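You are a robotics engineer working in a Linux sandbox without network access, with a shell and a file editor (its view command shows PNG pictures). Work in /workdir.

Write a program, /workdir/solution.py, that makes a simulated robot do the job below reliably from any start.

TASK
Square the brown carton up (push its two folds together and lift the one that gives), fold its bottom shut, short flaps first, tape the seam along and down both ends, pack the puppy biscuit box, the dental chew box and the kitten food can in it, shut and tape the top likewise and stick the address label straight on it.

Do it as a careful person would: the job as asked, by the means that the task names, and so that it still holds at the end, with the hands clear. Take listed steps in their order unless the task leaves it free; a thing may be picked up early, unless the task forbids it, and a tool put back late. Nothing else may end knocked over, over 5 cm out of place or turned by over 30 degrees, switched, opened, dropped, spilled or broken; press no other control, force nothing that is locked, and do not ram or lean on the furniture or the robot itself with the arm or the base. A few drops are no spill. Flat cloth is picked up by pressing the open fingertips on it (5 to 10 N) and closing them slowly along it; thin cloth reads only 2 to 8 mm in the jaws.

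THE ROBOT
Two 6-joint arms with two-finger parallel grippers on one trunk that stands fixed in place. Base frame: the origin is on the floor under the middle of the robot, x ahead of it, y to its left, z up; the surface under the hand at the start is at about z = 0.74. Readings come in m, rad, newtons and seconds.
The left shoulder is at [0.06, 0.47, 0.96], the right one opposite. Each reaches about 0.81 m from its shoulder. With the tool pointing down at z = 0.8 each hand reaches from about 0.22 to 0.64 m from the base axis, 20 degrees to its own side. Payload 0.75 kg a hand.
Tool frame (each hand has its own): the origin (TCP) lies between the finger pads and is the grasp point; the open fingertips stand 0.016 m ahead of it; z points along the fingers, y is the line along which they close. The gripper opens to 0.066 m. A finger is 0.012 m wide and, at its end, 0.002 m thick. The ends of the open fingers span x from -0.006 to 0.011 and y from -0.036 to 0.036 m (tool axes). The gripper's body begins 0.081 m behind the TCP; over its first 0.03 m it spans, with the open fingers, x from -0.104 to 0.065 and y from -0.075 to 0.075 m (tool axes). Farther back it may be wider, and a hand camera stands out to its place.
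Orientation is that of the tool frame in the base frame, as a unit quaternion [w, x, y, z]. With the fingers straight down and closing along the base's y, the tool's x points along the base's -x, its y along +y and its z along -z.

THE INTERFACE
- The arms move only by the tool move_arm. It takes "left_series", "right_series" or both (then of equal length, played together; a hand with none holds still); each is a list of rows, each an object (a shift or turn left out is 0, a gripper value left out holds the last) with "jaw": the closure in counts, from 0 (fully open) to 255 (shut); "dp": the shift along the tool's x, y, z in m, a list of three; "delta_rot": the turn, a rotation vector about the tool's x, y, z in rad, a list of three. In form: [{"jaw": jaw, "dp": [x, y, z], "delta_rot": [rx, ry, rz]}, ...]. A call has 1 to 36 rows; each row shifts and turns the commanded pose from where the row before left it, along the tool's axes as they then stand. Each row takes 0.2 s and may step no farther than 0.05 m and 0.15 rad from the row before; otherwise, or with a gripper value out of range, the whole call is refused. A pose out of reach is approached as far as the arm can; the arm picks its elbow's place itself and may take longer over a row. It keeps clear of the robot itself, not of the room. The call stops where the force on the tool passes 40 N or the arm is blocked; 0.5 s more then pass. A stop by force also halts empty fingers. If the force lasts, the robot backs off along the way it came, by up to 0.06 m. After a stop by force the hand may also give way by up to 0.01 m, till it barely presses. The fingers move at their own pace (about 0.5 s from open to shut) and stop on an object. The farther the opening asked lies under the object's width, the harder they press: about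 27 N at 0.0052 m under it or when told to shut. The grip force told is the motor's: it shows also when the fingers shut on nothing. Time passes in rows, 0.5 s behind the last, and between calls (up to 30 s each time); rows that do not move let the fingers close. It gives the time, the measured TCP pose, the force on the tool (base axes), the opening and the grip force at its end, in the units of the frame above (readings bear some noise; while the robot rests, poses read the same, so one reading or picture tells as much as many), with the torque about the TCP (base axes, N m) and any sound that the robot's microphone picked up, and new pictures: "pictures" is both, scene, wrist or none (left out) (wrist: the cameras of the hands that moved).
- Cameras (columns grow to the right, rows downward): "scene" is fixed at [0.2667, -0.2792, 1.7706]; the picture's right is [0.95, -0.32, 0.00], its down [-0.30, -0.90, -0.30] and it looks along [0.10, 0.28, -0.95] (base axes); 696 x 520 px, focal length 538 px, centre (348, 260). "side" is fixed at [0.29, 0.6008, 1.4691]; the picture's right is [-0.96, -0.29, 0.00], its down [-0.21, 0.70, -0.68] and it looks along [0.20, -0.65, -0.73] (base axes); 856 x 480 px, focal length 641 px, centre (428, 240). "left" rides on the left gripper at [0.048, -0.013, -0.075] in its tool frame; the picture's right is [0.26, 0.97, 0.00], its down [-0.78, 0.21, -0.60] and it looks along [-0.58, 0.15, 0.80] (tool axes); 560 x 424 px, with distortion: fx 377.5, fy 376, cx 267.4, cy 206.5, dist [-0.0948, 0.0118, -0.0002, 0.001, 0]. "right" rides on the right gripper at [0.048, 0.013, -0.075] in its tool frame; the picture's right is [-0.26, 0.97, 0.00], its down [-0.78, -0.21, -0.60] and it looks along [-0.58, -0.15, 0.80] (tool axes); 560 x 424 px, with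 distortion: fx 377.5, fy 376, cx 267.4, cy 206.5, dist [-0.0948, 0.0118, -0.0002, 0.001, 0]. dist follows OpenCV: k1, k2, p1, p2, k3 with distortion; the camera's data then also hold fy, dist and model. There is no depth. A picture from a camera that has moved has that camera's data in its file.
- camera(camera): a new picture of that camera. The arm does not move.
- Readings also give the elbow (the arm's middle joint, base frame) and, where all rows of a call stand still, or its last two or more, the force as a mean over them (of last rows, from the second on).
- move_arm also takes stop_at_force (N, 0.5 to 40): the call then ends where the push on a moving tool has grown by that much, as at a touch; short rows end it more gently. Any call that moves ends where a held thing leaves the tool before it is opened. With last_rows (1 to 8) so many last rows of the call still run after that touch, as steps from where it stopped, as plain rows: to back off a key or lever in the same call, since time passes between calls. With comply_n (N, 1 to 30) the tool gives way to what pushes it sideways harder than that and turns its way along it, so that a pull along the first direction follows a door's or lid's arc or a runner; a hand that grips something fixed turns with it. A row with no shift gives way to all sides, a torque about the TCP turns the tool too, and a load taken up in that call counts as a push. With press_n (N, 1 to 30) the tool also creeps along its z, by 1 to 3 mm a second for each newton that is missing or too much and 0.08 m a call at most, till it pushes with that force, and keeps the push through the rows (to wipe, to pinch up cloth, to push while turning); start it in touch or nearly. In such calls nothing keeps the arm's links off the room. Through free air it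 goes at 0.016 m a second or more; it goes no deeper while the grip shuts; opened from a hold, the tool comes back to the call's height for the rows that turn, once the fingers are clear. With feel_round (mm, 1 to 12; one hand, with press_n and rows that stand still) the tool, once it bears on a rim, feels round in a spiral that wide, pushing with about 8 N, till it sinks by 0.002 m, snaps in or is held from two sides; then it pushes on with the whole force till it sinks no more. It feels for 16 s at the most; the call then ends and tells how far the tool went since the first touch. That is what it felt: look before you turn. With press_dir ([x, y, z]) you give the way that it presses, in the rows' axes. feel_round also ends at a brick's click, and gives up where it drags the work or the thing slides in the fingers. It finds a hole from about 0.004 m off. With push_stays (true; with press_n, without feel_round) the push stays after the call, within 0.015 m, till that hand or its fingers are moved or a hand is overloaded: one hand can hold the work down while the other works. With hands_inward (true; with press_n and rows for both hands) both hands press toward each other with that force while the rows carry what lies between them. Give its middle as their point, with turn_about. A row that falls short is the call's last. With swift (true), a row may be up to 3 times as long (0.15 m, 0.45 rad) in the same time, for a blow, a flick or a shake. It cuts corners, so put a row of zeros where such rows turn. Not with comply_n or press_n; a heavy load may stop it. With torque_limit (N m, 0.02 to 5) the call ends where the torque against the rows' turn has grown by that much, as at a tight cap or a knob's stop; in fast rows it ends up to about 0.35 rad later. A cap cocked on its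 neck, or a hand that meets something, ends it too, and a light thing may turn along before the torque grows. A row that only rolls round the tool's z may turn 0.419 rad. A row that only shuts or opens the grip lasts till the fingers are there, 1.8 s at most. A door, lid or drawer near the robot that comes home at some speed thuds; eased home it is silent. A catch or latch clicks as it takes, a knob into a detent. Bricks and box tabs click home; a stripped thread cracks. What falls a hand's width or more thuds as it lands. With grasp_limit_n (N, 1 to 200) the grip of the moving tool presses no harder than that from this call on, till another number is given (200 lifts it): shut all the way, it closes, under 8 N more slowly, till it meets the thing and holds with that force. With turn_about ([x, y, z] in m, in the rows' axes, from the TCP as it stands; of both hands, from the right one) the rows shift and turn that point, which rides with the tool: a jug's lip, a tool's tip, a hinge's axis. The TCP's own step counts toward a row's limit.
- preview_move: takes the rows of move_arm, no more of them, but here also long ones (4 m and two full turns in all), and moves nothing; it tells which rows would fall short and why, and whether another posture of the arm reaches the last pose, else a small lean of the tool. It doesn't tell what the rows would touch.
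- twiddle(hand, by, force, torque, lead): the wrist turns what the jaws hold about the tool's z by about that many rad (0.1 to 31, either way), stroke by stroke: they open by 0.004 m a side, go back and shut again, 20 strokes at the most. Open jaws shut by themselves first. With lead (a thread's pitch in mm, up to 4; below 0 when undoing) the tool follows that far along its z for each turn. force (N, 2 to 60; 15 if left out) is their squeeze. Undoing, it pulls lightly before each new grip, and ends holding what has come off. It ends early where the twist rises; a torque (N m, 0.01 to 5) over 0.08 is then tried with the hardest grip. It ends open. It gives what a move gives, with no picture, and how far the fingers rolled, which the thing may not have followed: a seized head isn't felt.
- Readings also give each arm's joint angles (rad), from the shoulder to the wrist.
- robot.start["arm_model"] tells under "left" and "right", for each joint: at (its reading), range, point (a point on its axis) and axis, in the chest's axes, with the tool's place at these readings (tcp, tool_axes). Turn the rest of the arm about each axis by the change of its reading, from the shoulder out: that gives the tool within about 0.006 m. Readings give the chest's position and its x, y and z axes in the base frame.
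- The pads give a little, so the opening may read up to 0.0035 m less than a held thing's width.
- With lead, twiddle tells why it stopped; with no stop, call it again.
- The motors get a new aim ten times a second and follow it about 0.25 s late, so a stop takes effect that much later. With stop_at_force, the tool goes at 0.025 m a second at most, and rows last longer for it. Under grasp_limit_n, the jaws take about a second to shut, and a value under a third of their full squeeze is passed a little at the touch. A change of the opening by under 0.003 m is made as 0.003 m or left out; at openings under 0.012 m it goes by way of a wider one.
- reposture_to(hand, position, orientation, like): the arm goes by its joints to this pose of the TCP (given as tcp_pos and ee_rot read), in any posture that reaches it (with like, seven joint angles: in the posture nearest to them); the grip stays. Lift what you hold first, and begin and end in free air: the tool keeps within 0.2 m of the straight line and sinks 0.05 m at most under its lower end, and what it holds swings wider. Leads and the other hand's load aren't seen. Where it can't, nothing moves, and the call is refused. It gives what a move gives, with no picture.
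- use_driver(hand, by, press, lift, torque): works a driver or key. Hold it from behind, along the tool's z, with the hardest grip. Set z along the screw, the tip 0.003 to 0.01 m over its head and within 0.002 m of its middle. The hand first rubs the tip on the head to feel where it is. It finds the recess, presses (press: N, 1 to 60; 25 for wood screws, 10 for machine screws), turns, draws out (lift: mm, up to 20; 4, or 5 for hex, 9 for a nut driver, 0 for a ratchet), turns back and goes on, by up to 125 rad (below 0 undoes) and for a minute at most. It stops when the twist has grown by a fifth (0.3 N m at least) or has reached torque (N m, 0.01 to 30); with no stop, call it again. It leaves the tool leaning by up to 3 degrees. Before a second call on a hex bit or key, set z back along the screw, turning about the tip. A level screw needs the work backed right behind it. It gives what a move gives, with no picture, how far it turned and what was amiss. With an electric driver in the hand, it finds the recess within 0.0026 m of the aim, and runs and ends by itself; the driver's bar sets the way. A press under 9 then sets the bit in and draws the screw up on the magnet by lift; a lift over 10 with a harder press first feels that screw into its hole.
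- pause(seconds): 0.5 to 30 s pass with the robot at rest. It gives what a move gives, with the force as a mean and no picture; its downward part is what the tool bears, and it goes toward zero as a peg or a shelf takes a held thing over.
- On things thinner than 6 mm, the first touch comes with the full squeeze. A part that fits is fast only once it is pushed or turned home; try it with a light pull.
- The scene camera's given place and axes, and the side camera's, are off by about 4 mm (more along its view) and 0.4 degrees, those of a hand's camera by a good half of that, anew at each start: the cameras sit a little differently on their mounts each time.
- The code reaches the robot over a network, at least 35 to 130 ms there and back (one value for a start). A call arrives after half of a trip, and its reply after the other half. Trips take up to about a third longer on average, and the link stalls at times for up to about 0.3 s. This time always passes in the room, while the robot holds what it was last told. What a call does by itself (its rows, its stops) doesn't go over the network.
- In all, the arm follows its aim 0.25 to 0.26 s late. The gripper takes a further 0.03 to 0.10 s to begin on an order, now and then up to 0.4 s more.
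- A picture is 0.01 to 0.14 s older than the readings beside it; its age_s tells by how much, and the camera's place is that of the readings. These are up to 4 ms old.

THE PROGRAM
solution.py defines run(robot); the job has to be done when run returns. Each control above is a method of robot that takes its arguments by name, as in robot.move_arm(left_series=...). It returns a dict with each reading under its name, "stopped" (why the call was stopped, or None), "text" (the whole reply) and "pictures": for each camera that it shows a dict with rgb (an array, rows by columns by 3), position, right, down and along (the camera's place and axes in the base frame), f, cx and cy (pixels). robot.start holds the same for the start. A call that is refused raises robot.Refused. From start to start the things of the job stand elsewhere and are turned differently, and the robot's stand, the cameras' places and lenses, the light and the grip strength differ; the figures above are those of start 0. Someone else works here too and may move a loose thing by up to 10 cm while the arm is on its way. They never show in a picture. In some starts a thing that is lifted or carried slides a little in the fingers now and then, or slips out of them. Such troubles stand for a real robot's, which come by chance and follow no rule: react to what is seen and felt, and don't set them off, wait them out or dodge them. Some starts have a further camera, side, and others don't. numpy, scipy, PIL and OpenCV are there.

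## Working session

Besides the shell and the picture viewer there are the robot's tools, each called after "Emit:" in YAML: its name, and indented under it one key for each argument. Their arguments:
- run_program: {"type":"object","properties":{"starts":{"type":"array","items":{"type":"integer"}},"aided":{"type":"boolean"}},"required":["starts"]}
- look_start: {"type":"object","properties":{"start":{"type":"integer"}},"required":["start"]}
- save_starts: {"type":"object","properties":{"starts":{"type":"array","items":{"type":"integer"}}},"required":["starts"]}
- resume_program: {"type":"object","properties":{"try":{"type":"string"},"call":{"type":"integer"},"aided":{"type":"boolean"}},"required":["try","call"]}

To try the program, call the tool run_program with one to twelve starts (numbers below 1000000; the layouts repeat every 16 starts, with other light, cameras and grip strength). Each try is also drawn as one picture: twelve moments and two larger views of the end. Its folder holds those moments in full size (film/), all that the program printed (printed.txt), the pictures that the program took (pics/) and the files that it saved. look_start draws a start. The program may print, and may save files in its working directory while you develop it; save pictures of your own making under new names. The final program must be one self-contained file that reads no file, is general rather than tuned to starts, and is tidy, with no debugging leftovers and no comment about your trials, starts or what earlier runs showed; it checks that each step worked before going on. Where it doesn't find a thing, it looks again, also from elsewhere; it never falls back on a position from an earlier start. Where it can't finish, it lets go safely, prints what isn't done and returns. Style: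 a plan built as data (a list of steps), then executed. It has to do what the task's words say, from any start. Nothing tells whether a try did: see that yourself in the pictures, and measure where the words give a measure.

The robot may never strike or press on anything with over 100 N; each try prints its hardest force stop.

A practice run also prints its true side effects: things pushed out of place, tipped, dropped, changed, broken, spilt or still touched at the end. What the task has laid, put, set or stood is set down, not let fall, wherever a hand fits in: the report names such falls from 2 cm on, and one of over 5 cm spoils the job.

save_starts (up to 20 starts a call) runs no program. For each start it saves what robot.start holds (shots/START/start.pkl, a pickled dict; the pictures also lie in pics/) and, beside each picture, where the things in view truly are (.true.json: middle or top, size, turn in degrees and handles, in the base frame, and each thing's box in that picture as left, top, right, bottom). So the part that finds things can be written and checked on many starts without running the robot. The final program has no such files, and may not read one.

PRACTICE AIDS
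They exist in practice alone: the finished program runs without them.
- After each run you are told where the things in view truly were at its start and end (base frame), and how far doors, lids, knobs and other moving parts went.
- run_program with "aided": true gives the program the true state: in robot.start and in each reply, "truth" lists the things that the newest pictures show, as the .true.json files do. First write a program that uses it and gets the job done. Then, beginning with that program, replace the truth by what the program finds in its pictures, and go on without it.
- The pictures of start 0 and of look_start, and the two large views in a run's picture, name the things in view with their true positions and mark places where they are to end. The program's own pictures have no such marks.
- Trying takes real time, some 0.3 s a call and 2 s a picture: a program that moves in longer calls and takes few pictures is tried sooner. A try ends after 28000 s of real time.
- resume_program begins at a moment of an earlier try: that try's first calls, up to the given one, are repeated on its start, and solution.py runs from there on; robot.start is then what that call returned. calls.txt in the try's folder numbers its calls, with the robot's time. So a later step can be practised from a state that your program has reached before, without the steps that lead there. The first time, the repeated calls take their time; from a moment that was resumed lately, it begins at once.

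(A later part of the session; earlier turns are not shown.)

```bash
cd /workdir; ls; wc -l src/*; cat build.py; cat dev/hooks.py
```

```text
__pycache__
build.py
dev
exp
last.sh
mk.sh
mont.py
old
pics
runs
shots
show.sh
solution.py
src
start0
v
  164 src/a_base.py
  355 src/b_arm.py
  182 src/c_eyes.py
  328 src/d_things.py
  253 src/e_job.py
  413 src/f_scripts.py
  229 src/g_steps.py
 1924 total
#!/usr/bin/env python3
"""build.py [final] [last=k] [from=run:step] [keep] [extra.py]"""
import sys,glob,pickle,zlib,base64
A=sys.argv[1:]; s=''.join(open(f).read() for f in sorted(glob.glob('/workdir/src/*.py')))
if 'final' not in A:
    s+=open('/workdir/dev/hooks.py').read()
    for a in A:
        if a.startswith('last='): s+=f'LAST = {a[5:]}\n'
        if a in ('keep','split','snap'): s+=a.upper()+' = True\n'
        if a.startswith('from='):
            r,k=a[5:].split(':'); S=pickle.load(open(f'/workdir/runs/{r}/state.pkl','rb'))[int(k)]
            s+=f'FIRST, STATE0 = {k}, {base64.b64encode(zlib.compress(pickle.dumps(S)))!r}\n'; print('resume',r,'call',S['n'])
        if a.endswith('.py'): s+=open(a).read()
compile(s,'solution.py','exec'); open('/workdir/solution.py','w').write(s)


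# ======== development hooks
import pickle, builtins, time, zlib, base64, traceback
np.set_printoptions(suppress=True, precision=3, linewidth=220)
_log = open('log.txt', 'w')
def print(*a, **k):
    builtins.print(*a, file=_log, **k); _log.flush()
def mm(v): return str(np.round(1000 * np.asarray(v)).astype(int).tolist()).replace(' ', '')
def ints(v): return str(np.round(np.asarray(v)).astype(int).tolist()).replace(' ', '')
class Link:
    def __init__(s, robot, n=0): s._r = robot; s.start = robot.start; s.n = n; s.Refused = robot.Refused; s.last = robot.start; s.truth = {}; s.t = 0; s.seen = {}; s.sounds = []
    def __getattr__(s, name):
        f = getattr(s._r, name)
        def call(**k):
            r = f(**k); s.n += 1; s.t = r.get('time', s.t)
            if name != 'camera': s.truth = {}; s.last = r
            s.truth.update({t['name']: t for t in r.get('truth', [])})
            for n, t in s.truth.items():
                if 'centre' in t and not n.startswith('brown carton'):
                    c = vec(*t['centre'])
                    if n in s.seen and np.linalg.norm(c - s.seen[n]) > 0.012 and c[2] < 0.79 and s.seen[n][2] < 0.79: print(f'   MOVED [{s.n}] {n} {mm(s.seen[n])}->{mm(c)}')
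                    s.seen[n] = c
            for l in r['text'].split('\n'):
                if name != 'camera' and ':' in l and not any(w in l.split(':')[0] for w in ('time','tcp_pos','ee_rot','wrist_force','moment','width','finger_force','joint angles','elbow','chest','allow a turn','stops so far','mean force','truth')):
                    if l.startswith('heard'): s.sounds.append(l[7:40])
                    else: print('   TXT', s.n, l[:150])
            return r
        return call
def carton_truth(T):
    o = ''
    if 'brown carton' in T: c = T['brown carton']; o = f"C{mm(c['centre'])} y{c['yaw']:.0f} t{c['tilt']} "
    w = [t['now'] for n, t in sorted(T.items()) if n.startswith('brown carton') and n.endswith('wall') and 'now' in t and 'back' not in n]
    if w: o += f'wall={w[0]:.0f} '
    for n, t in sorted(T.items()):
        if n.startswith('brown carton') and n.endswith('flap') and abs(t['now']) > 2.5: o += ''.join(w[0] for w in n.split()[2:4]) + f"={t['now']:.0f} "
    return o
def versus(job, thing):
    T = job.robot.link.truth
    if thing.name == 'brown carton':
        P = np.array([p.T[:3, 3] for p in thing.parts]); d = []
        for n, t in T.items():
            if n == 'brown carton' or n.startswith('brown carton') and n.endswith('wall'): e = P[::3] - t['centre']; d.append(e[np.linalg.norm(e, axis=1).argmin()])
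        o = f'{mm(thing.state[:2])} {ints(deg(thing.state[2:]))}'
        if d: o += f' err{mm(np.mean(d, 0))}'
        if 'brown carton' in T: o += f" {wrap(deg(thing.state[2]) - T['brown carton']['yaw'], 90):.1f}"
        return o + ' | ' + carton_truth(T)
    t = T.get('red tape gun' if 'gun' in thing.name else thing.name); o = f'{mm(thing.state[:2])} {deg(thing.state[2]):.0f}'
    if t is None: return o
    c = t['handles'][0] if 'gun' in thing.name else t['centre']
    return o + f" err{mm(thing.state[:2] - c[:2])} {wrap(deg(thing.state[2]) - t['yaw'], 90):.1f} z{c[2]} t{t.get('tilt')}"
JOB = []
_refine, _locate, _weigh, _move, _find, _survey = refine, locate, Job.weigh, Robot.move, Job.find, Job.survey
QS = []
def refine(*a):
    r = _refine(*a); QS.append(r[1:]); return r
def locate(thing, views, *a, **k):
    QS.clear(); ok = _locate(thing, views, *a, **k); j = JOB[0]
    print(f"  see[{j.robot.link.n}] {thing.name[:12]} q{max(QS)[1]:.2f}/{len(QS)} " + (versus(j, thing) if ok else 'NOT FOUND ' + carton_truth(j.robot.link.truth)))
    if KEEP or not ok: pickle.dump(dict(views=[{k: x for k, x in v.__dict__.items() if k != 'maps'} for v in views], truth=j.robot.link.truth, name=thing.name, state=snapshot(j)), open(f'look{j.robot.link.n}.pkl', 'wb'))
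    return ok
def weigh(s, write, choices, *a, **k):
    c, v = _weigh(s, write, choices, *a, **k)
    print(f"  plan {getattr(write, 'func', write).__name__} {c:.1f}", ' '.join(f'{n}:{x}' for n, x in v.items() if x != choices[n][0])); return c, v
SPLIT = SNAP = False
def move(s, *legs, **k):
    if SPLIT and len(legs) > 1: return all([move(s, l, **k) for l in legs])
    try: return _move(s, *legs, **k)
    finally:
        if legs[0].get('speed') != 1:
            L = s.link; hs = [h for h in HANDS if s.arm[h].push.any() or any(h in l or h in l.get('jaws', ()) for l in legs)]
            g, extra = L.truth.get('red tape gun'), ''
            if g and s.right.load.thing is JOB[0].gun and g['centre'][2] > 0.82:
                G = s.right.pose @ inv(s.right.load.grip); h = vec(*g['handles'][0]); d = unit(vec(*g['centre']) - h); e = G[:3, :3] @ unit([0.094, 0.0168, 0])
                P = h + rot(np.cross(e, d)) @ G[:3, :3] @ (ROLLER - 0.029 * Z); K = inv(JOB[0].carton.frame)
                if 'brown carton' in L.truth:
                    c = L.truth['brown carton']; yaw = JOB[0].carton.state[2]; yaw += rad(wrap(c['yaw'] - deg(yaw), 90)); o = vec(*c['centre']) - JOB[0].carton.frame[:3, 3]
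                    K = inv(pose(vec(*c['centre']) - np.sign(o @ rz(yaw)[:, 1]) * 0.087 * rz(yaw)[:, 1] + 0.053 * Z, rz(yaw)))
                print(f"   g[{L.n}] goal{mm(apply(K, apply(s.right.goal, s.right.load.touch)))} m{mm(K[:3, :3] @ s.right.miss)} true{mm(apply(K, P))} off{mm(K[:3, :3] @ s.right.offset)} F{ints(K[:3, :3] @ L.last['right_wrist_force'])} w{1000 * s.right.width:.0f} lm{mm(s.left.miss)}", ','.join(L.sounds)); L.sounds.clear(); hs = None
            if hs is not None: print(f"   .[{L.n}]", ' '.join(f"{h[0]}{mm(apply(s.arm[h].goal, s.arm[h].load.touch))} m{mm(s.arm[h].miss)} F{ints(L.last[h + '_wrist_force'])} w{1000 * s.arm[h].width:.0f}" for h in hs if h in legs[-1] or h in legs[-1].get('jaws', ()) or h in legs[-1].get('push', ()) or not any(o in legs[-1] or o in legs[-1].get('jaws', ()) for o in HANDS)), carton_truth(L.truth), ','.join(L.sounds)); L.sounds.clear()
            if SNAP: L.camera(camera=JOB[0].eyes.fixed[-1])
Job.weigh, Robot.move = weigh, move
_measure_grip = measure_grip
def measure_grip(job):
    grip = _measure_grip(job); g = job.robot.link.truth.get('red tape gun'); G = job.robot.right.pose @ inv(grip)
    print(f"  grip[{job.robot.link.n}] {mm(grip[:3, 3])} {deg(math.atan2(grip[0, 2], -grip[2, 2])):.1f}", g and f"err handle{mm(apply(G, 0.029 * Z) - g['handles'][0])} centre{mm(apply(G, [0.094, 0.0168, 0.029]) - g['centre'])}")
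    pickle.dump(dict(views=[{k: x for k, x in v.__dict__.items() if k != 'maps'} for v in job.views], truth=job.robot.link.truth, tool=job.robot.right.pose, state=snapshot(job)), open(f'grip{job.robot.link.n}.pkl', 'wb'))
    return grip
def snapshot(job):
    return dict(things=[{k: v for k, v in t.__dict__.items() if k != 'own'} for t in [job.carton, job.gun, job.label] + job.goods], names=[t.name for t in job.things], edge=job.edge,
                arms={h: {k: v for k, v in a.__dict__.items() if k != 'load'} for h, a in job.robot.arm.items()}, trim=job.eyes.trim, mount=job.eyes.mount, fixed=job.eyes.fixed, n=job.robot.link.n)
def restore(job, S):
    for t, d in zip([job.carton, job.gun, job.label] + job.goods, S['things']): t.__dict__.update({k: v for k, v in d.items() if k not in ('slot', 'sure', 'mass', 'centre')})
    job.things = [t for t in job.things if t.name in S['names']]; job.edge = S['edge']; job.furnish()
    for h in HANDS: job.robot.arm[h].__dict__.update(S['arms'][h])
    job.eyes.trim, job.eyes.mount, job.eyes.fixed = S['trim'], S['mount'], S['fixed']
KEEP, FIRST, LAST, STATE0 = False, 0, 99, None
def run(robot):
    S = pickle.loads(zlib.decompress(base64.b64decode(STATE0))) if STATE0 else None
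    link = Link(robot, S['n'] if S else 0)
    if S:
        pics = {c: dict(rgb=np.zeros((4, 4, 3)), right=X, down=Y, along=Z, position=Z, f=1, cx=1, cy=1) for c in HANDS}
        link.start = dict(robot.start, pictures=pics)
    job = Job(link); JOB.append(job); states = {}
    if S: restore(job, S)
    try:
        for k, step in enumerate(PLAN):
            if not FIRST <= k <= LAST: continue
            if k: states[k] = pickle.loads(pickle.dumps(snapshot(job))); pickle.dump(states, open('state.pkl', 'wb'))
            print(f'STEP {k} {step.what} [{link.n}] t={link.t}')
            if not carry_out(job, step): print('NOT DONE', step.what); break
        else:
            states[min(LAST, len(PLAN) - 1) + 1] = snapshot(job); pickle.dump(states, open('state.pkl', 'wb')); print('ALL DONE')
    except Exception:
        print(traceback.format_exc()[-1500:])
    print(f'END [{link.n}] t={link.t}')
```

```bash
cd /workdir; cat src/a_base.py src/b_arm.py
```

```text
"""Squares up a flat carton, shuts and tapes its bottom, packs it, shuts and tapes its top and labels it."""
import copy
import functools
import itertools
import math
from collections import namedtuple

import cv2
import numpy as np
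from scipy.ndimage import gaussian_filter1d, maximum_filter1d
from scipy.spatial.transform import Rotation

# ---------------------------------------------------------------- geometry

X, Y, Z = np.eye(3)
TABLE = 0.74
rad, deg = np.radians, np.degrees


class Failure(Exception):
    """Something could not be done."""


def vec(*a):
    return np.array(a, float)


def unit(v):
    v = np.asarray(v, float)
    return v / np.linalg.norm(v, axis=-1, keepdims=True)


def rot(v):
    return cv2.Rodrigues(np.asarray(v, float))[0]


def rotvec(R):
    return Rotation.from_matrix(R).as_rotvec()


def rx(a):
    c, s = math.cos(a), math.sin(a)
    return np.array([[1.0, 0, 0], [0, c, -s], [0, s, c]])


def ry(a):
    c, s = math.cos(a), math.sin(a)
    return np.array([[c, 0, s], [0, 1.0, 0], [-s, 0, c]])


def rz(a):
    c, s = math.cos(a), math.sin(a)
    return np.array([[c, -s, 0], [s, c, 0], [0, 0, 1.0]])


def pose(p=(0, 0, 0), R=None):
    T = np.eye(4)
    T[:3, 3] = p
    if R is not None:
        T[:3, :3] = R
    return T


def spot(x, y, yaw):
    """A frame on the table."""
    return pose([x, y, TABLE], rz(yaw))


def inv(T):
    return pose(-T[:3, :3].T @ T[:3, 3], T[:3, :3].T)


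def apply(T, pts):
    return np.asarray(pts, float) @ T[:3, :3].T + T[:3, 3]


def shifted(T, by):
    return pose(T[:3, 3] + by, T[:3, :3])


def aim(z, y=None, x=None):
    """Axes with z as given and y (or x) as near as may be to the one given."""
    z = unit(z)
    x = unit(np.cross(y, z) if y is not None else np.asarray(x, float) - z * np.dot(x, z))
    return np.column_stack([x, np.cross(z, x), z])


def slant(away, toward, angle):
    """The direction that is turned by an angle in degrees from one axis toward another."""
    return away * math.cos(rad(angle)) + toward * math.sin(rad(angle))


def between(A, B, s):
    return pose(A[:3, 3] + s * (B[:3, 3] - A[:3, 3]), A[:3, :3] @ rot(s * rotvec(A[:3, :3].T @ B[:3, :3])))


def gap(A, B):
    """The distance and the angle between two poses."""
    cosine = (np.sum(A[:3, :3] * B[:3, :3]) - 1) / 2
    return np.linalg.norm(B[:3, 3] - A[:3, 3]), math.acos(min(1, max(-1, cosine)))


def wrap(a, period=2 * math.pi):
    return (a + period / 2) % period - period / 2


Part = namedtuple("Part", "T half colour round")


def block(x, y, z, colour="any"):
    """A block between the given bounds."""
    low, high = np.array([x, y, z], float).T
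    return Part(pose((low + high) / 2), np.abs(high - low) / 2, colour, False)


def drum(x, y, radius, z, colour="any"):
    """An upright cylinder."""
    return Part(pose([x, y, (z[0] + z[1]) / 2]), vec(radius, radius, (z[1] - z[0]) / 2), colour, True)


def placed(T, parts):
    return [part._replace(T=T @ part.T) for part in parts]


def skin(parts, step):
    """Points all over the parts' faces."""
    points = []
    for part in parts:
        grid = np.stack(np.meshgrid(*[np.linspace(-1, 1, math.ceil(2 * h / step) + 1) for h in part.half]), -1)
        grid = grid[np.abs(grid).max(-1) == 1]
        if part.round:
            grid[:, :2] /= np.maximum(np.linalg.norm(grid[:, :2], axis=1, keepdims=True), 1)
        points.append(apply(part.T, grid * part.half))
    return np.vstack(points)


class Solid:
    """Parts stacked for quick reckoning."""

    def __init__(self, parts):
        self.T, self.half, self.colour, self.round = (np.array(column) for column in zip(*parts))

    def distances(self, pts):
        """How near the points come to each part; below 0 inside it."""
        local = np.abs((pts - self.T[:, None, :3, 3]) @ self.T[:, :3, :3])
        local[self.round, :, 0] = np.hypot(local[self.round, :, 0], local[self.round, :, 1])
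        local[self.round, :, 1] = 0
        out = local - self.half[:, None]
        deepest = np.maximum(np.maximum(out[..., 0], out[..., 1]), out[..., 2]).min(1)
        np.maximum(out, 0, out=out)
        return np.sqrt(np.einsum("pnk,pnk->pn", out, out).min(1)) + np.minimum(deepest, 0)

    def entries(self, eye, rays):
        """How far each unit ray runs before it enters each part."""
        start = (eye - self.T[:, None, :3, 3]) @ self.T[:, :3, :3]
        way = rays @ self.T[:, :3, :3] + 1e-12
        half = np.maximum(self.half[:, None] - 0.0002, 0.0001)
        first, second = (-half - start) / way, (half - start) / way
        near, far = np.minimum(first, second).max(-1), np.maximum(first, second).min(-1)
        for k in np.flatnonzero(self.round):
            a, b = (way[k, :, :2] ** 2).sum(-1), way[k, :, :2] @ start[k, 0, :2]
            root = np.sqrt(np.maximum(b * b - a * (start[k, 0, :2] @ start[k, 0, :2] - half[k, 0, 0] ** 2), 0))
            near[k], far[k] = np.maximum(near[k], (-b - root) / a), np.minimum(far[k], (root - b) / a)
        return np.where((near < far) & (far > 0), near, np.inf)


# ---------------------------------------------------------------- the arms

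HANDS = ("left", "right")
SIDE = {"left": 1, "right": -1}
OTHER = {"left": "right", "right": "left"}
SHOULDER = {hand: vec(0.06, 0.47 * side, 0.96) for hand, side in SIDE.items()}
MIRROR = {"left": vec(-1, 1, 1, -1, 1, -1), "right": np.ones(6)}
UPPER, UPPER_BEND, FORE, HAND, TIP = 0.3059, 0.1974, 0.3, 0.1998, 0.016
LIMITS = np.array([[-3.05, 3.05], [-1.81, 1.22], [0.26, 3.1], [-3.05, 3.05], [0.08, 2.19], [-3.05, 3.05]])
OPEN, SHUT, FULL_GRIP = 0.066, 0.0, 200
STIFFNESS = vec(80, 225, 165, 65, 85, 28)
FRICTION = vec(4.2, 4.0, 4.0, 2.0, 1.8, 4.8) / 1000
FRICTION_PER_LOAD = vec(0, 0.48, 0.4, 0, 0, 0)
SAG = np.array([[0, 11, 0, 0, 0, 0], [0, 24, 19, 0, 0, 0], [0, 19, 9, 35, 24, 0]]) / 1000
STAND = [block((-0.4, 0.175), (-0.62, 0.62), (0.7, 0.835))] + [drum(0.06, 0.47 * side, 0.075, (0.8, 1.0))
                                                                for side in SIDE.values()]
GRIPPER = {hand: [block((-0.035, 0.022), (-0.075, 0.075), (-0.098, -0.073)),
                  block((0.02, 0.063), (-0.013 * side - 0.014, -0.013 * side + 0.014), (-0.09, -0.068)),
                  block((-0.105, -0.04), (-0.027, 0.027), (-0.14, -0.097)),
                  block((-0.035, 0.032), (-0.032, 0.032), (-0.215, -0.098))] for hand, side in SIDE.items()}
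GRIPPER_SKIN = {hand: skin(parts, 0.017) for hand, parts in GRIPPER.items()}
LINK = [block((-0.035, 0.035), (-0.035, 0.035), (0, FORE))]
LINK_SKIN = skin(LINK, 0.04)
FINGER_SKIN = np.array([(x * min(0.003 + 0.32 * back, 0.023), y * min(0.002 + 0.37 * back, 0.025), TIP - back)
                        for back in np.arange(0, 0.09, 0.008) for x in (-1, 1) for y in (0, 1)])


def tip(point, R):
    """The tool pose with axes R whose fingertips are at the point."""
    return pose(np.asarray(point, float) - TIP * R[:, 2], R)


def fingers(opening):
    one = FINGER_SKIN + opening / 2 * Y
    return np.vstack([one, one * vec(1, -1, 1)])


def forward(hand, q):
    """Tool pose, elbow and wrist for six joint angles (counted as on the right arm)."""
    elbow = SHOULDER[hand] + UPPER * (rz(q[0]) @ ry(q[1] + UPPER_BEND))[:, 2]
    R = rz(q[0]) @ ry(q[1] + q[2])
    wrist = elbow + FORE * R[:, 2]
    R = R @ rz(q[3]) @ ry(q[4]) @ rz(q[5])
    return pose(wrist + HAND * R[:, 2], R), elbow, wrist


def solve(hand, T):
    """The joint angles for a tool pose, with the elbow up and the wrist bent forward, and how far they keep from
    their nearest limit: below 0 where the pose is out of reach."""
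    w = T[:3, 3] - HAND * T[:3, 2] - SHOULDER[hand]
    far = math.hypot(*w)
    d = min(max(far, 0.05), UPPER + FORE - 0.0001)
    q0 = math.atan2(w[1], w[0])
    lean = math.atan2(math.hypot(w[0], w[1]), w[2]) - math.acos((UPPER ** 2 + d * d - FORE ** 2) / (2 * UPPER * d))
    q1 = lean - UPPER_BEND
    q2 = math.acos((d * d - UPPER ** 2 - FORE ** 2) / (2 * UPPER * FORE)) + UPPER_BEND
    M = (rz(q0) @ ry(q1 + q2)).T @ T[:3, :3]
    q = vec(q0, q1, q2, math.atan2(M[1, 2], M[0, 2]), math.acos(min(1, max(-1, M[2, 2]))),
            math.atan2(M[2, 1], -M[2, 0]))
    return q, min((q - LIMITS[:, 0]).min(), (LIMITS[:, 1] - q).min()) - 10 * abs(far - d)


def posture(hand, T):
    q, slack = solve(hand, T)
    if slack <= 0:
        raise Failure(f"the {hand} arm cannot reach {T[:3, 3].round(3)}")
    return q


def links(hand, q):
    """The frames of the tool, the forearm and the upper arm."""
    T, elbow, wrist = forward(hand, q)
    level = rz(q[0])
    return T, pose(elbow, level @ ry(q[1] + q[2])), pose(SHOULDER[hand], level @ ry(q[1] + UPPER_BEND))


def arm_parts(hand, q, opening):
    T, fore, upper = links(hand, q)
    jaws = [block((-wide, wide), (-opening / 2 - wide, opening / 2 + wide), z)
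            for wide, z in ((0.012, (-0.012, TIP)), (0.024, (-0.073, -0.012)))]
    return placed(T, GRIPPER[hand] + jaws) + placed(fore, LINK) + placed(upper, LINK)


def arm_skin(hand, q, opening):
    """Points on the fingers, and on the rest of the hand and the forearm."""
    T, fore, _ = links(hand, q)
    return apply(T, fingers(opening)), np.vstack([apply(T, GRIPPER_SKIN[hand]), apply(fore, LINK_SKIN)])


def levers(hand, q):
    """The tool pose, the points where weights act and a function that gives the joint torques of a force."""
    T, elbow, wrist = forward(hand, q)
    level, fore = rz(q[0])[:, 1], rz(q[0]) @ ry(q[1] + q[2])
    axes = np.array([Z, level, level, fore[:, 2], (fore @ rz(q[3]))[:, 1], T[:3, 2]])
    pivots = np.array([SHOULDER[hand], SHOULDER[hand], elbow, wrist, wrist, wrist])
    return T, (elbow, wrist, T[:3, 3]), lambda point, force: (np.cross(axes, point - pivots)) @ force


class Load:
    """What a hand carries: a thing in whose frame the tool has the pose grip, and the point with which it touches."""

    def __init__(self, thing=None, grip=np.eye(4), share=1.0, touch=None):
        self.thing, self.grip = thing, grip
        self.parts = placed(inv(grip), thing.own) if thing else []
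        self.skin = skin(self.parts, 0.02) if thing else np.zeros((0, 3))
        self.mass, self.centre = (share * thing.mass, apply(inv(grip), thing.centre)) if thing else (0.0, 0 * Z)
        self.touch = TIP * Z if touch is None else apply(inv(grip), touch)


class Arm:
    """One soft arm. It leads each wanted pose by the sag and the friction of its joints, and by the wanted push."""

    def __init__(self, hand, reading):
        self.hand, self.opening, self.load, self.anchored = hand, OPEN, Load(), False
        self.zero, self.flex, self.play, self.way = np.zeros((4, 6))
        self.read(reading)
        self.sent = self.read_pose
        self.stay()

    def read(self, reading):
        h = self.hand
        w, x, y, z = reading[h + "_ee_rot"]
        self.read_pose = pose(reading[h + "_tcp_pos"], Rotation.from_quat([x, y, z, w]).as_matrix())
        self.joints = np.array(reading[h + "_joint angles"])[[0, 1, 3, 4, 5, 6]] * MIRROR[h]
        self.width = reading[h + "_width"]

    def weight_lag(self, q):
        T, points, torque = levers(self.hand, q)
        lag = sum(sag * torque(point, Z) for sag, point in zip(SAG, points))
        return lag + torque(apply(T, self.load.centre), 9.81 * self.load.mass * Z) / STIFFNESS

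    def error(self, lag):
        """How far the joints truly stand from their readings."""
        return self.zero - self.flex * lag - self.play * np.tanh(lag / 0.0005)

    @property
    def true_joints(self):
        return self.joints + self.error(self.weight_lag(self.joints))

    @property
    def pose(self):
        return forward(self.hand, self.true_joints)[0]

    @property
    def miss(self):
        """How far the point that touches stands from its goal."""
        return apply(self.pose, self.load.touch) - apply(self.goal, self.load.touch)

    def stay(self):
        """Want the pose that the arm has now."""
        self.q, self.goal, self.push, self.offset = self.true_joints, self.pose, np.zeros(3), np.zeros(3)

    def feel(self, steering=0.7):
        """From now on allow for where the surface truly is along the push, and steer against the miss across it."""
        way = self.push / max(np.linalg.norm(self.push), 1e-9)
        steered = self.offset - steering * self.miss
        self.offset = np.clip(steered + way * (way @ (self.miss - steered)), -0.015, 0.015)

    def skin(self, q):
        return np.vstack([*arm_skin(self.hand, q, self.opening), apply(forward(self.hand, q)[0], self.load.skin)])

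    def parts(self, q):
        return arm_parts(self.hand, q, self.opening) + placed(forward(self.hand, q)[0], self.load.parts)

    def lead(self, q, way, push):
        """The pose to command so that the joints come to q and the hand pushes as wanted."""
        T, _, torque = levers(self.hand, q)
        lag = self.weight_lag(q)
        friction = way * (FRICTION + FRICTION_PER_LOAD * np.abs(lag))
        give = torque(apply(T, self.load.touch), push) / STIFFNESS
        return forward(self.hand, q - self.error(lag) + lag + friction + give)[0]

    def follow(self, stations):
        """The commanded poses and openings along a list of (pose, push, opening), and the state that they end in."""
        commands, q, way = [], self.q, self.way
        for T, push, opening in stations:
            last, wanted = q, shifted(T, self.offset)
            if max(gap(forward(self.hand, q)[0], wanted)) > 1e-6:
                q = posture(self.hand, wanted)
            if np.abs(q - last).max() > 1.5:
                raise Failure(f"the {self.hand} wrist would have to swing round")
            way = np.clip(way + (q - last) / 0.002, -1, 1)
            commands.append((self.lead(q, way, push), opening))
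        return commands, (T, q, way, push)


def route(arm, goal, obstacles, margin=0.03):
    """Joint angles at the corners of a way to the goal posture that keeps clear of the obstacles."""
    solid, random = Solid(obstacles), np.random.default_rng(0)
    ends = np.minimum(solid.distances(arm.skin(arm.q)), solid.distances(arm.skin(goal)))
    needed = np.minimum(margin, ends - 0.002 - 0.15 * np.abs(ends))

    def free(q):
        ahead = UPPER * math.sin(q[1] + UPPER_BEND) + FORE * math.sin(q[1] + q[2])
        return ahead > 0.03 and q[1] + q[2] > 1.1 and (solid.distances(arm.skin(q)) >= needed).all()

    def clear(a, b):
        steps = np.linspace(0, 1, int(np.abs(b - a).max() / 0.05) + 2)[1:-1]
        return all(free(a + s * (b - a)) for s in random.permutation(steps))

    if clear(arm.q, goal):
        return [arm.q, goal]
    trees = [[arm.q]], [[goal]]
    for attempt in range(1500):
        wish = arm.q + random.random(6) * (goal - arm.q) + random.normal(size=6) * (0.2 + attempt / 1000)
        wish = np.clip(wish, LIMITS[:, 0] + 0.1, LIMITS[:, 1] - 0.1)
        grown, other = trees[attempt % 2], trees[1 - attempt % 2]
        near = min(grown, key=lambda way: np.abs(way[-1] - wish).sum())
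        new = near[-1] + (wish - near[-1]) * min(1, 0.7 / np.abs(wish - near[-1]).max())
        if not (free(new) and clear(near[-1], new)):
            continue
        grown.append(near + [new])
        near = min(other, key=lambda way: np.abs(way[-1] - new).sum())
        if clear(new, near[-1]):
            corners = (grown[-1] + near[::-1])[::-1 if attempt % 2 else 1]
            way = corners[:1]
            while len(corners) > 1:
                reach = next(k for k in range(len(corners) - 1, 0, -1) if k == 1 or clear(corners[0], corners[k]))
                corners = corners[reach:]
                way.append(corners[0])
            return way
    raise Failure(f"the {arm.hand} arm finds no free way")


def paced(hand, corners, pace):
    """Joint angles, one set for each row, along the corners of a way."""
    rows = []
    for a, b in zip(corners, corners[1:]):
        fine = np.linspace(a, b, int(np.abs(b - a).max() / 0.02) + 2)
        poses = [forward(hand, q)[0] for q in fine]
        gaps = np.array([gap(A, B) for A, B in zip(poses, poses[1:])]) / vec(0.042, 0.13)
        length = np.append(0, np.cumsum(np.maximum(gaps.max(1), np.abs(fine[1] - fine[0]).max() / 0.2))) / pace
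        marks = np.linspace(0, length[-1], math.ceil(length[-1] + 1e-9) + 1)[1:]
        rows += [a + s * (b - a) for s in np.interp(marks, length, np.linspace(0, 1, len(fine)))] + [b]
    return rows[:-1]


def path_from(start, poses):
    """The poses of a way; they are given as one pose, as a list of poses or as a shift."""
    if not isinstance(poses, np.ndarray):
        return [start, *poses]
    return [start, poses if poses.ndim == 2 else shifted(start, poses)]


def lay_out(stations, left=(), right=(), push=None, jaws=None, speed=0.025, turn=0.1, dwell=0):
    """Add a leg to the hands' stations, one for each row.

    The hands go together through their poses, at a speed and a turn per row, and then rest for some rows.
    push gives a hand the force (N) that it is to exert from now on, jaws its opening (m).
    """
    paths = {hand: path_from(stations[hand][-1][0], poses) for hand, poses in zip(HANDS, (left, right))}
    count = max(2, *map(len, paths.values())) + dwell
    paths = {hand: path + path[-1:] * (count - len(path)) for hand, path in paths.items()}
    pushes = {hand: (way[-1][1], np.asarray((push or {}).get(hand, way[-1][1]), float))
              for hand, way in stations.items()}
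    openings = {hand: (jaws or {}).get(hand, way[-1][2]) for hand, way in stations.items()}
    for k in range(count - 1):
        rows = max(max(d / speed, a / turn) for d, a in [gap(path[k], path[k + 1]) for path in paths.values()])
        if k == 0:
            rows = max(rows, *(np.linalg.norm(b - a) / 3 for a, b in pushes.values()))
        rows = max(1, math.ceil(rows - 1e-4))
        for s, (hand, (a, b)) in itertools.product(np.arange(1, rows + 1) / rows, pushes.items()):
            stations[hand].append((between(paths[hand][k], paths[hand][k + 1], s), b if k else a + s * (b - a),
                                   openings[hand]))


class Robot:
    """Both arms. Each call has rows for both, since an idle hand would let its push go."""

    def __init__(self, link):
        self.link, self.heard, self.grip_limit = link, "", FULL_GRIP
        self.arm = {hand: Arm(hand, link.start) for hand in HANDS}
        self.left, self.right = self.arm["left"], self.arm["right"]

    def call(self, control, **arguments):
        try:
            reading = getattr(self.link, control)(**arguments)
        except self.link.Refused as refusal:
            raise Failure(f"the robot refused a move ({refusal})") from refusal
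        for arm in self.arm.values():
            arm.read(reading)
        self.heard += reading["text"]
        return reading

    def move(self, *legs, may_stop=False):
        """Carry out legs (see lay_out) in one sweep. Returns whether they ran to their end."""
        stations = {hand: [(arm.goal, arm.push, arm.opening)] for hand, arm in self.arm.items()}
        for leg in legs:
            lay_out(stations, **leg)
        commands, ends = zip(*(self.arm[hand].follow(stations[hand][1:]) for hand in HANDS))
        stopped = self.play(commands)
        for (hand, arm), end in zip(self.arm.items(), ends):
            if not stopped:
                arm.goal, arm.q, arm.way, arm.push = end
                continue
            arm.sent, arm.anchored = arm.read_pose, False
            if any(hand in leg or hand in leg.get("push", ()) for leg in legs):
                arm.stay()
        if stopped and not may_stop:
            raise Failure(f"a move was stopped ({stopped})")
        return not stopped

    def play(self, commands):
        """Send both hands' commanded poses and openings as rows. Returns why they were stopped, or None."""
        rows = [[(arm.sent, arm.opening) for arm in self.arm.values()]]
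        for row in zip(*commands):
            pairs = [(A, B, opening) for (A, _), (B, opening) in zip(rows[-1], row)]
            pieces = math.ceil(max(max(d / 0.049, a / 0.148, 1) for d, a in [gap(A, B) for A, B, _ in pairs]))
            rows += [[(between(A, B, (k + 1) / pieces), opening) for A, B, opening in pairs] for k in range(pieces)]
        for first in range(0, len(rows) - 1, 36):
            series = {}
            for arm, own in zip(self.arm.values(), zip(*rows[first:first + 37])):
                steps = [(inv(A) @ B, opening) for (A, _), (B, opening) in zip(own, own[1:])]
                series[arm.hand + "_series"] = [
                    {"jaw": round(255 * (1 - opening / OPEN)), "dp": D[:3, 3].round(7).tolist(),
                     "delta_rot": rotvec(D[:3, :3]).round(7).tolist()} for D, opening in steps]
                arm.sent, arm.opening = own[-1]
            reading = self.call("move_arm", grasp_limit_n=self.grip_limit, **series)
            if reading["stopped"] or "approached as far" in reading["text"]:
                return reading["stopped"] or "out of reach"
        return None

    def anchor(self, hand):
        """In free air: go to the goal by the joints, after which the commanded pose is known exactly."""
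        arm = self.arm[hand]
        arm.push, arm.anchored = np.zeros(3), True
        arm.sent = arm.lead(arm.q, arm.way, arm.push)
        x, y, z, w = Rotation.from_matrix(arm.sent[:3, :3]).as_quat().tolist()
        self.call("reposture_to", hand=hand, position=arm.sent[:3, 3].tolist(), orientation=[w, x, y, z],
                  like=np.insert(arm.q * MIRROR[hand], 2, 0.0).tolist())

    def travel(self, obstacles, goals, jaws=None):
        """Take hands through free air to their goals, round the obstacles and each other."""
        ends, rows = {hand: posture(hand, T) for hand, T in goals.items()}, {}
        order = sorted(ends, key=lambda hand: -self.apart({hand: ends[hand]}))
        for hand in order:
            arm, other = self.arm[hand], self.arm[OTHER[hand]]
            arm.offset, arm.opening = np.zeros(3), (jaws or {}).get(hand, arm.opening)
            beside = other.parts(ends[other.hand] if other.hand in rows else other.q)
            rows[hand] = paced(hand, route(arm, ends[hand], obstacles + beside), 0.5 if arm.load.parts else 1)
        together = all(self.apart({hand: way[min(k, len(way) - 1)] for hand, way in rows.items()}) > 0.04
                       for k in range(max(map(len, rows.values()))))
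        for hands in [order] if together else [[hand] for hand in order]:
            self.move(dict({hand: [forward(hand, q)[0] for q in rows[hand]] for hand in hands}, speed=1, turn=1))
        for hand in order:
            arm = self.arm[hand]
            if (not arm.anchored or np.linalg.norm(arm.miss) > 0.015) and not self.arm[OTHER[hand]].push.any():
                self.anchor(hand)

    def apart(self, joints):
        """The room between the arms, with some of them at other joint angles."""
        left, right = (joints.get(hand, self.arm[hand].q) for hand in HANDS)
        return Solid(self.right.parts(right)).distances(self.left.skin(left)).min()
```

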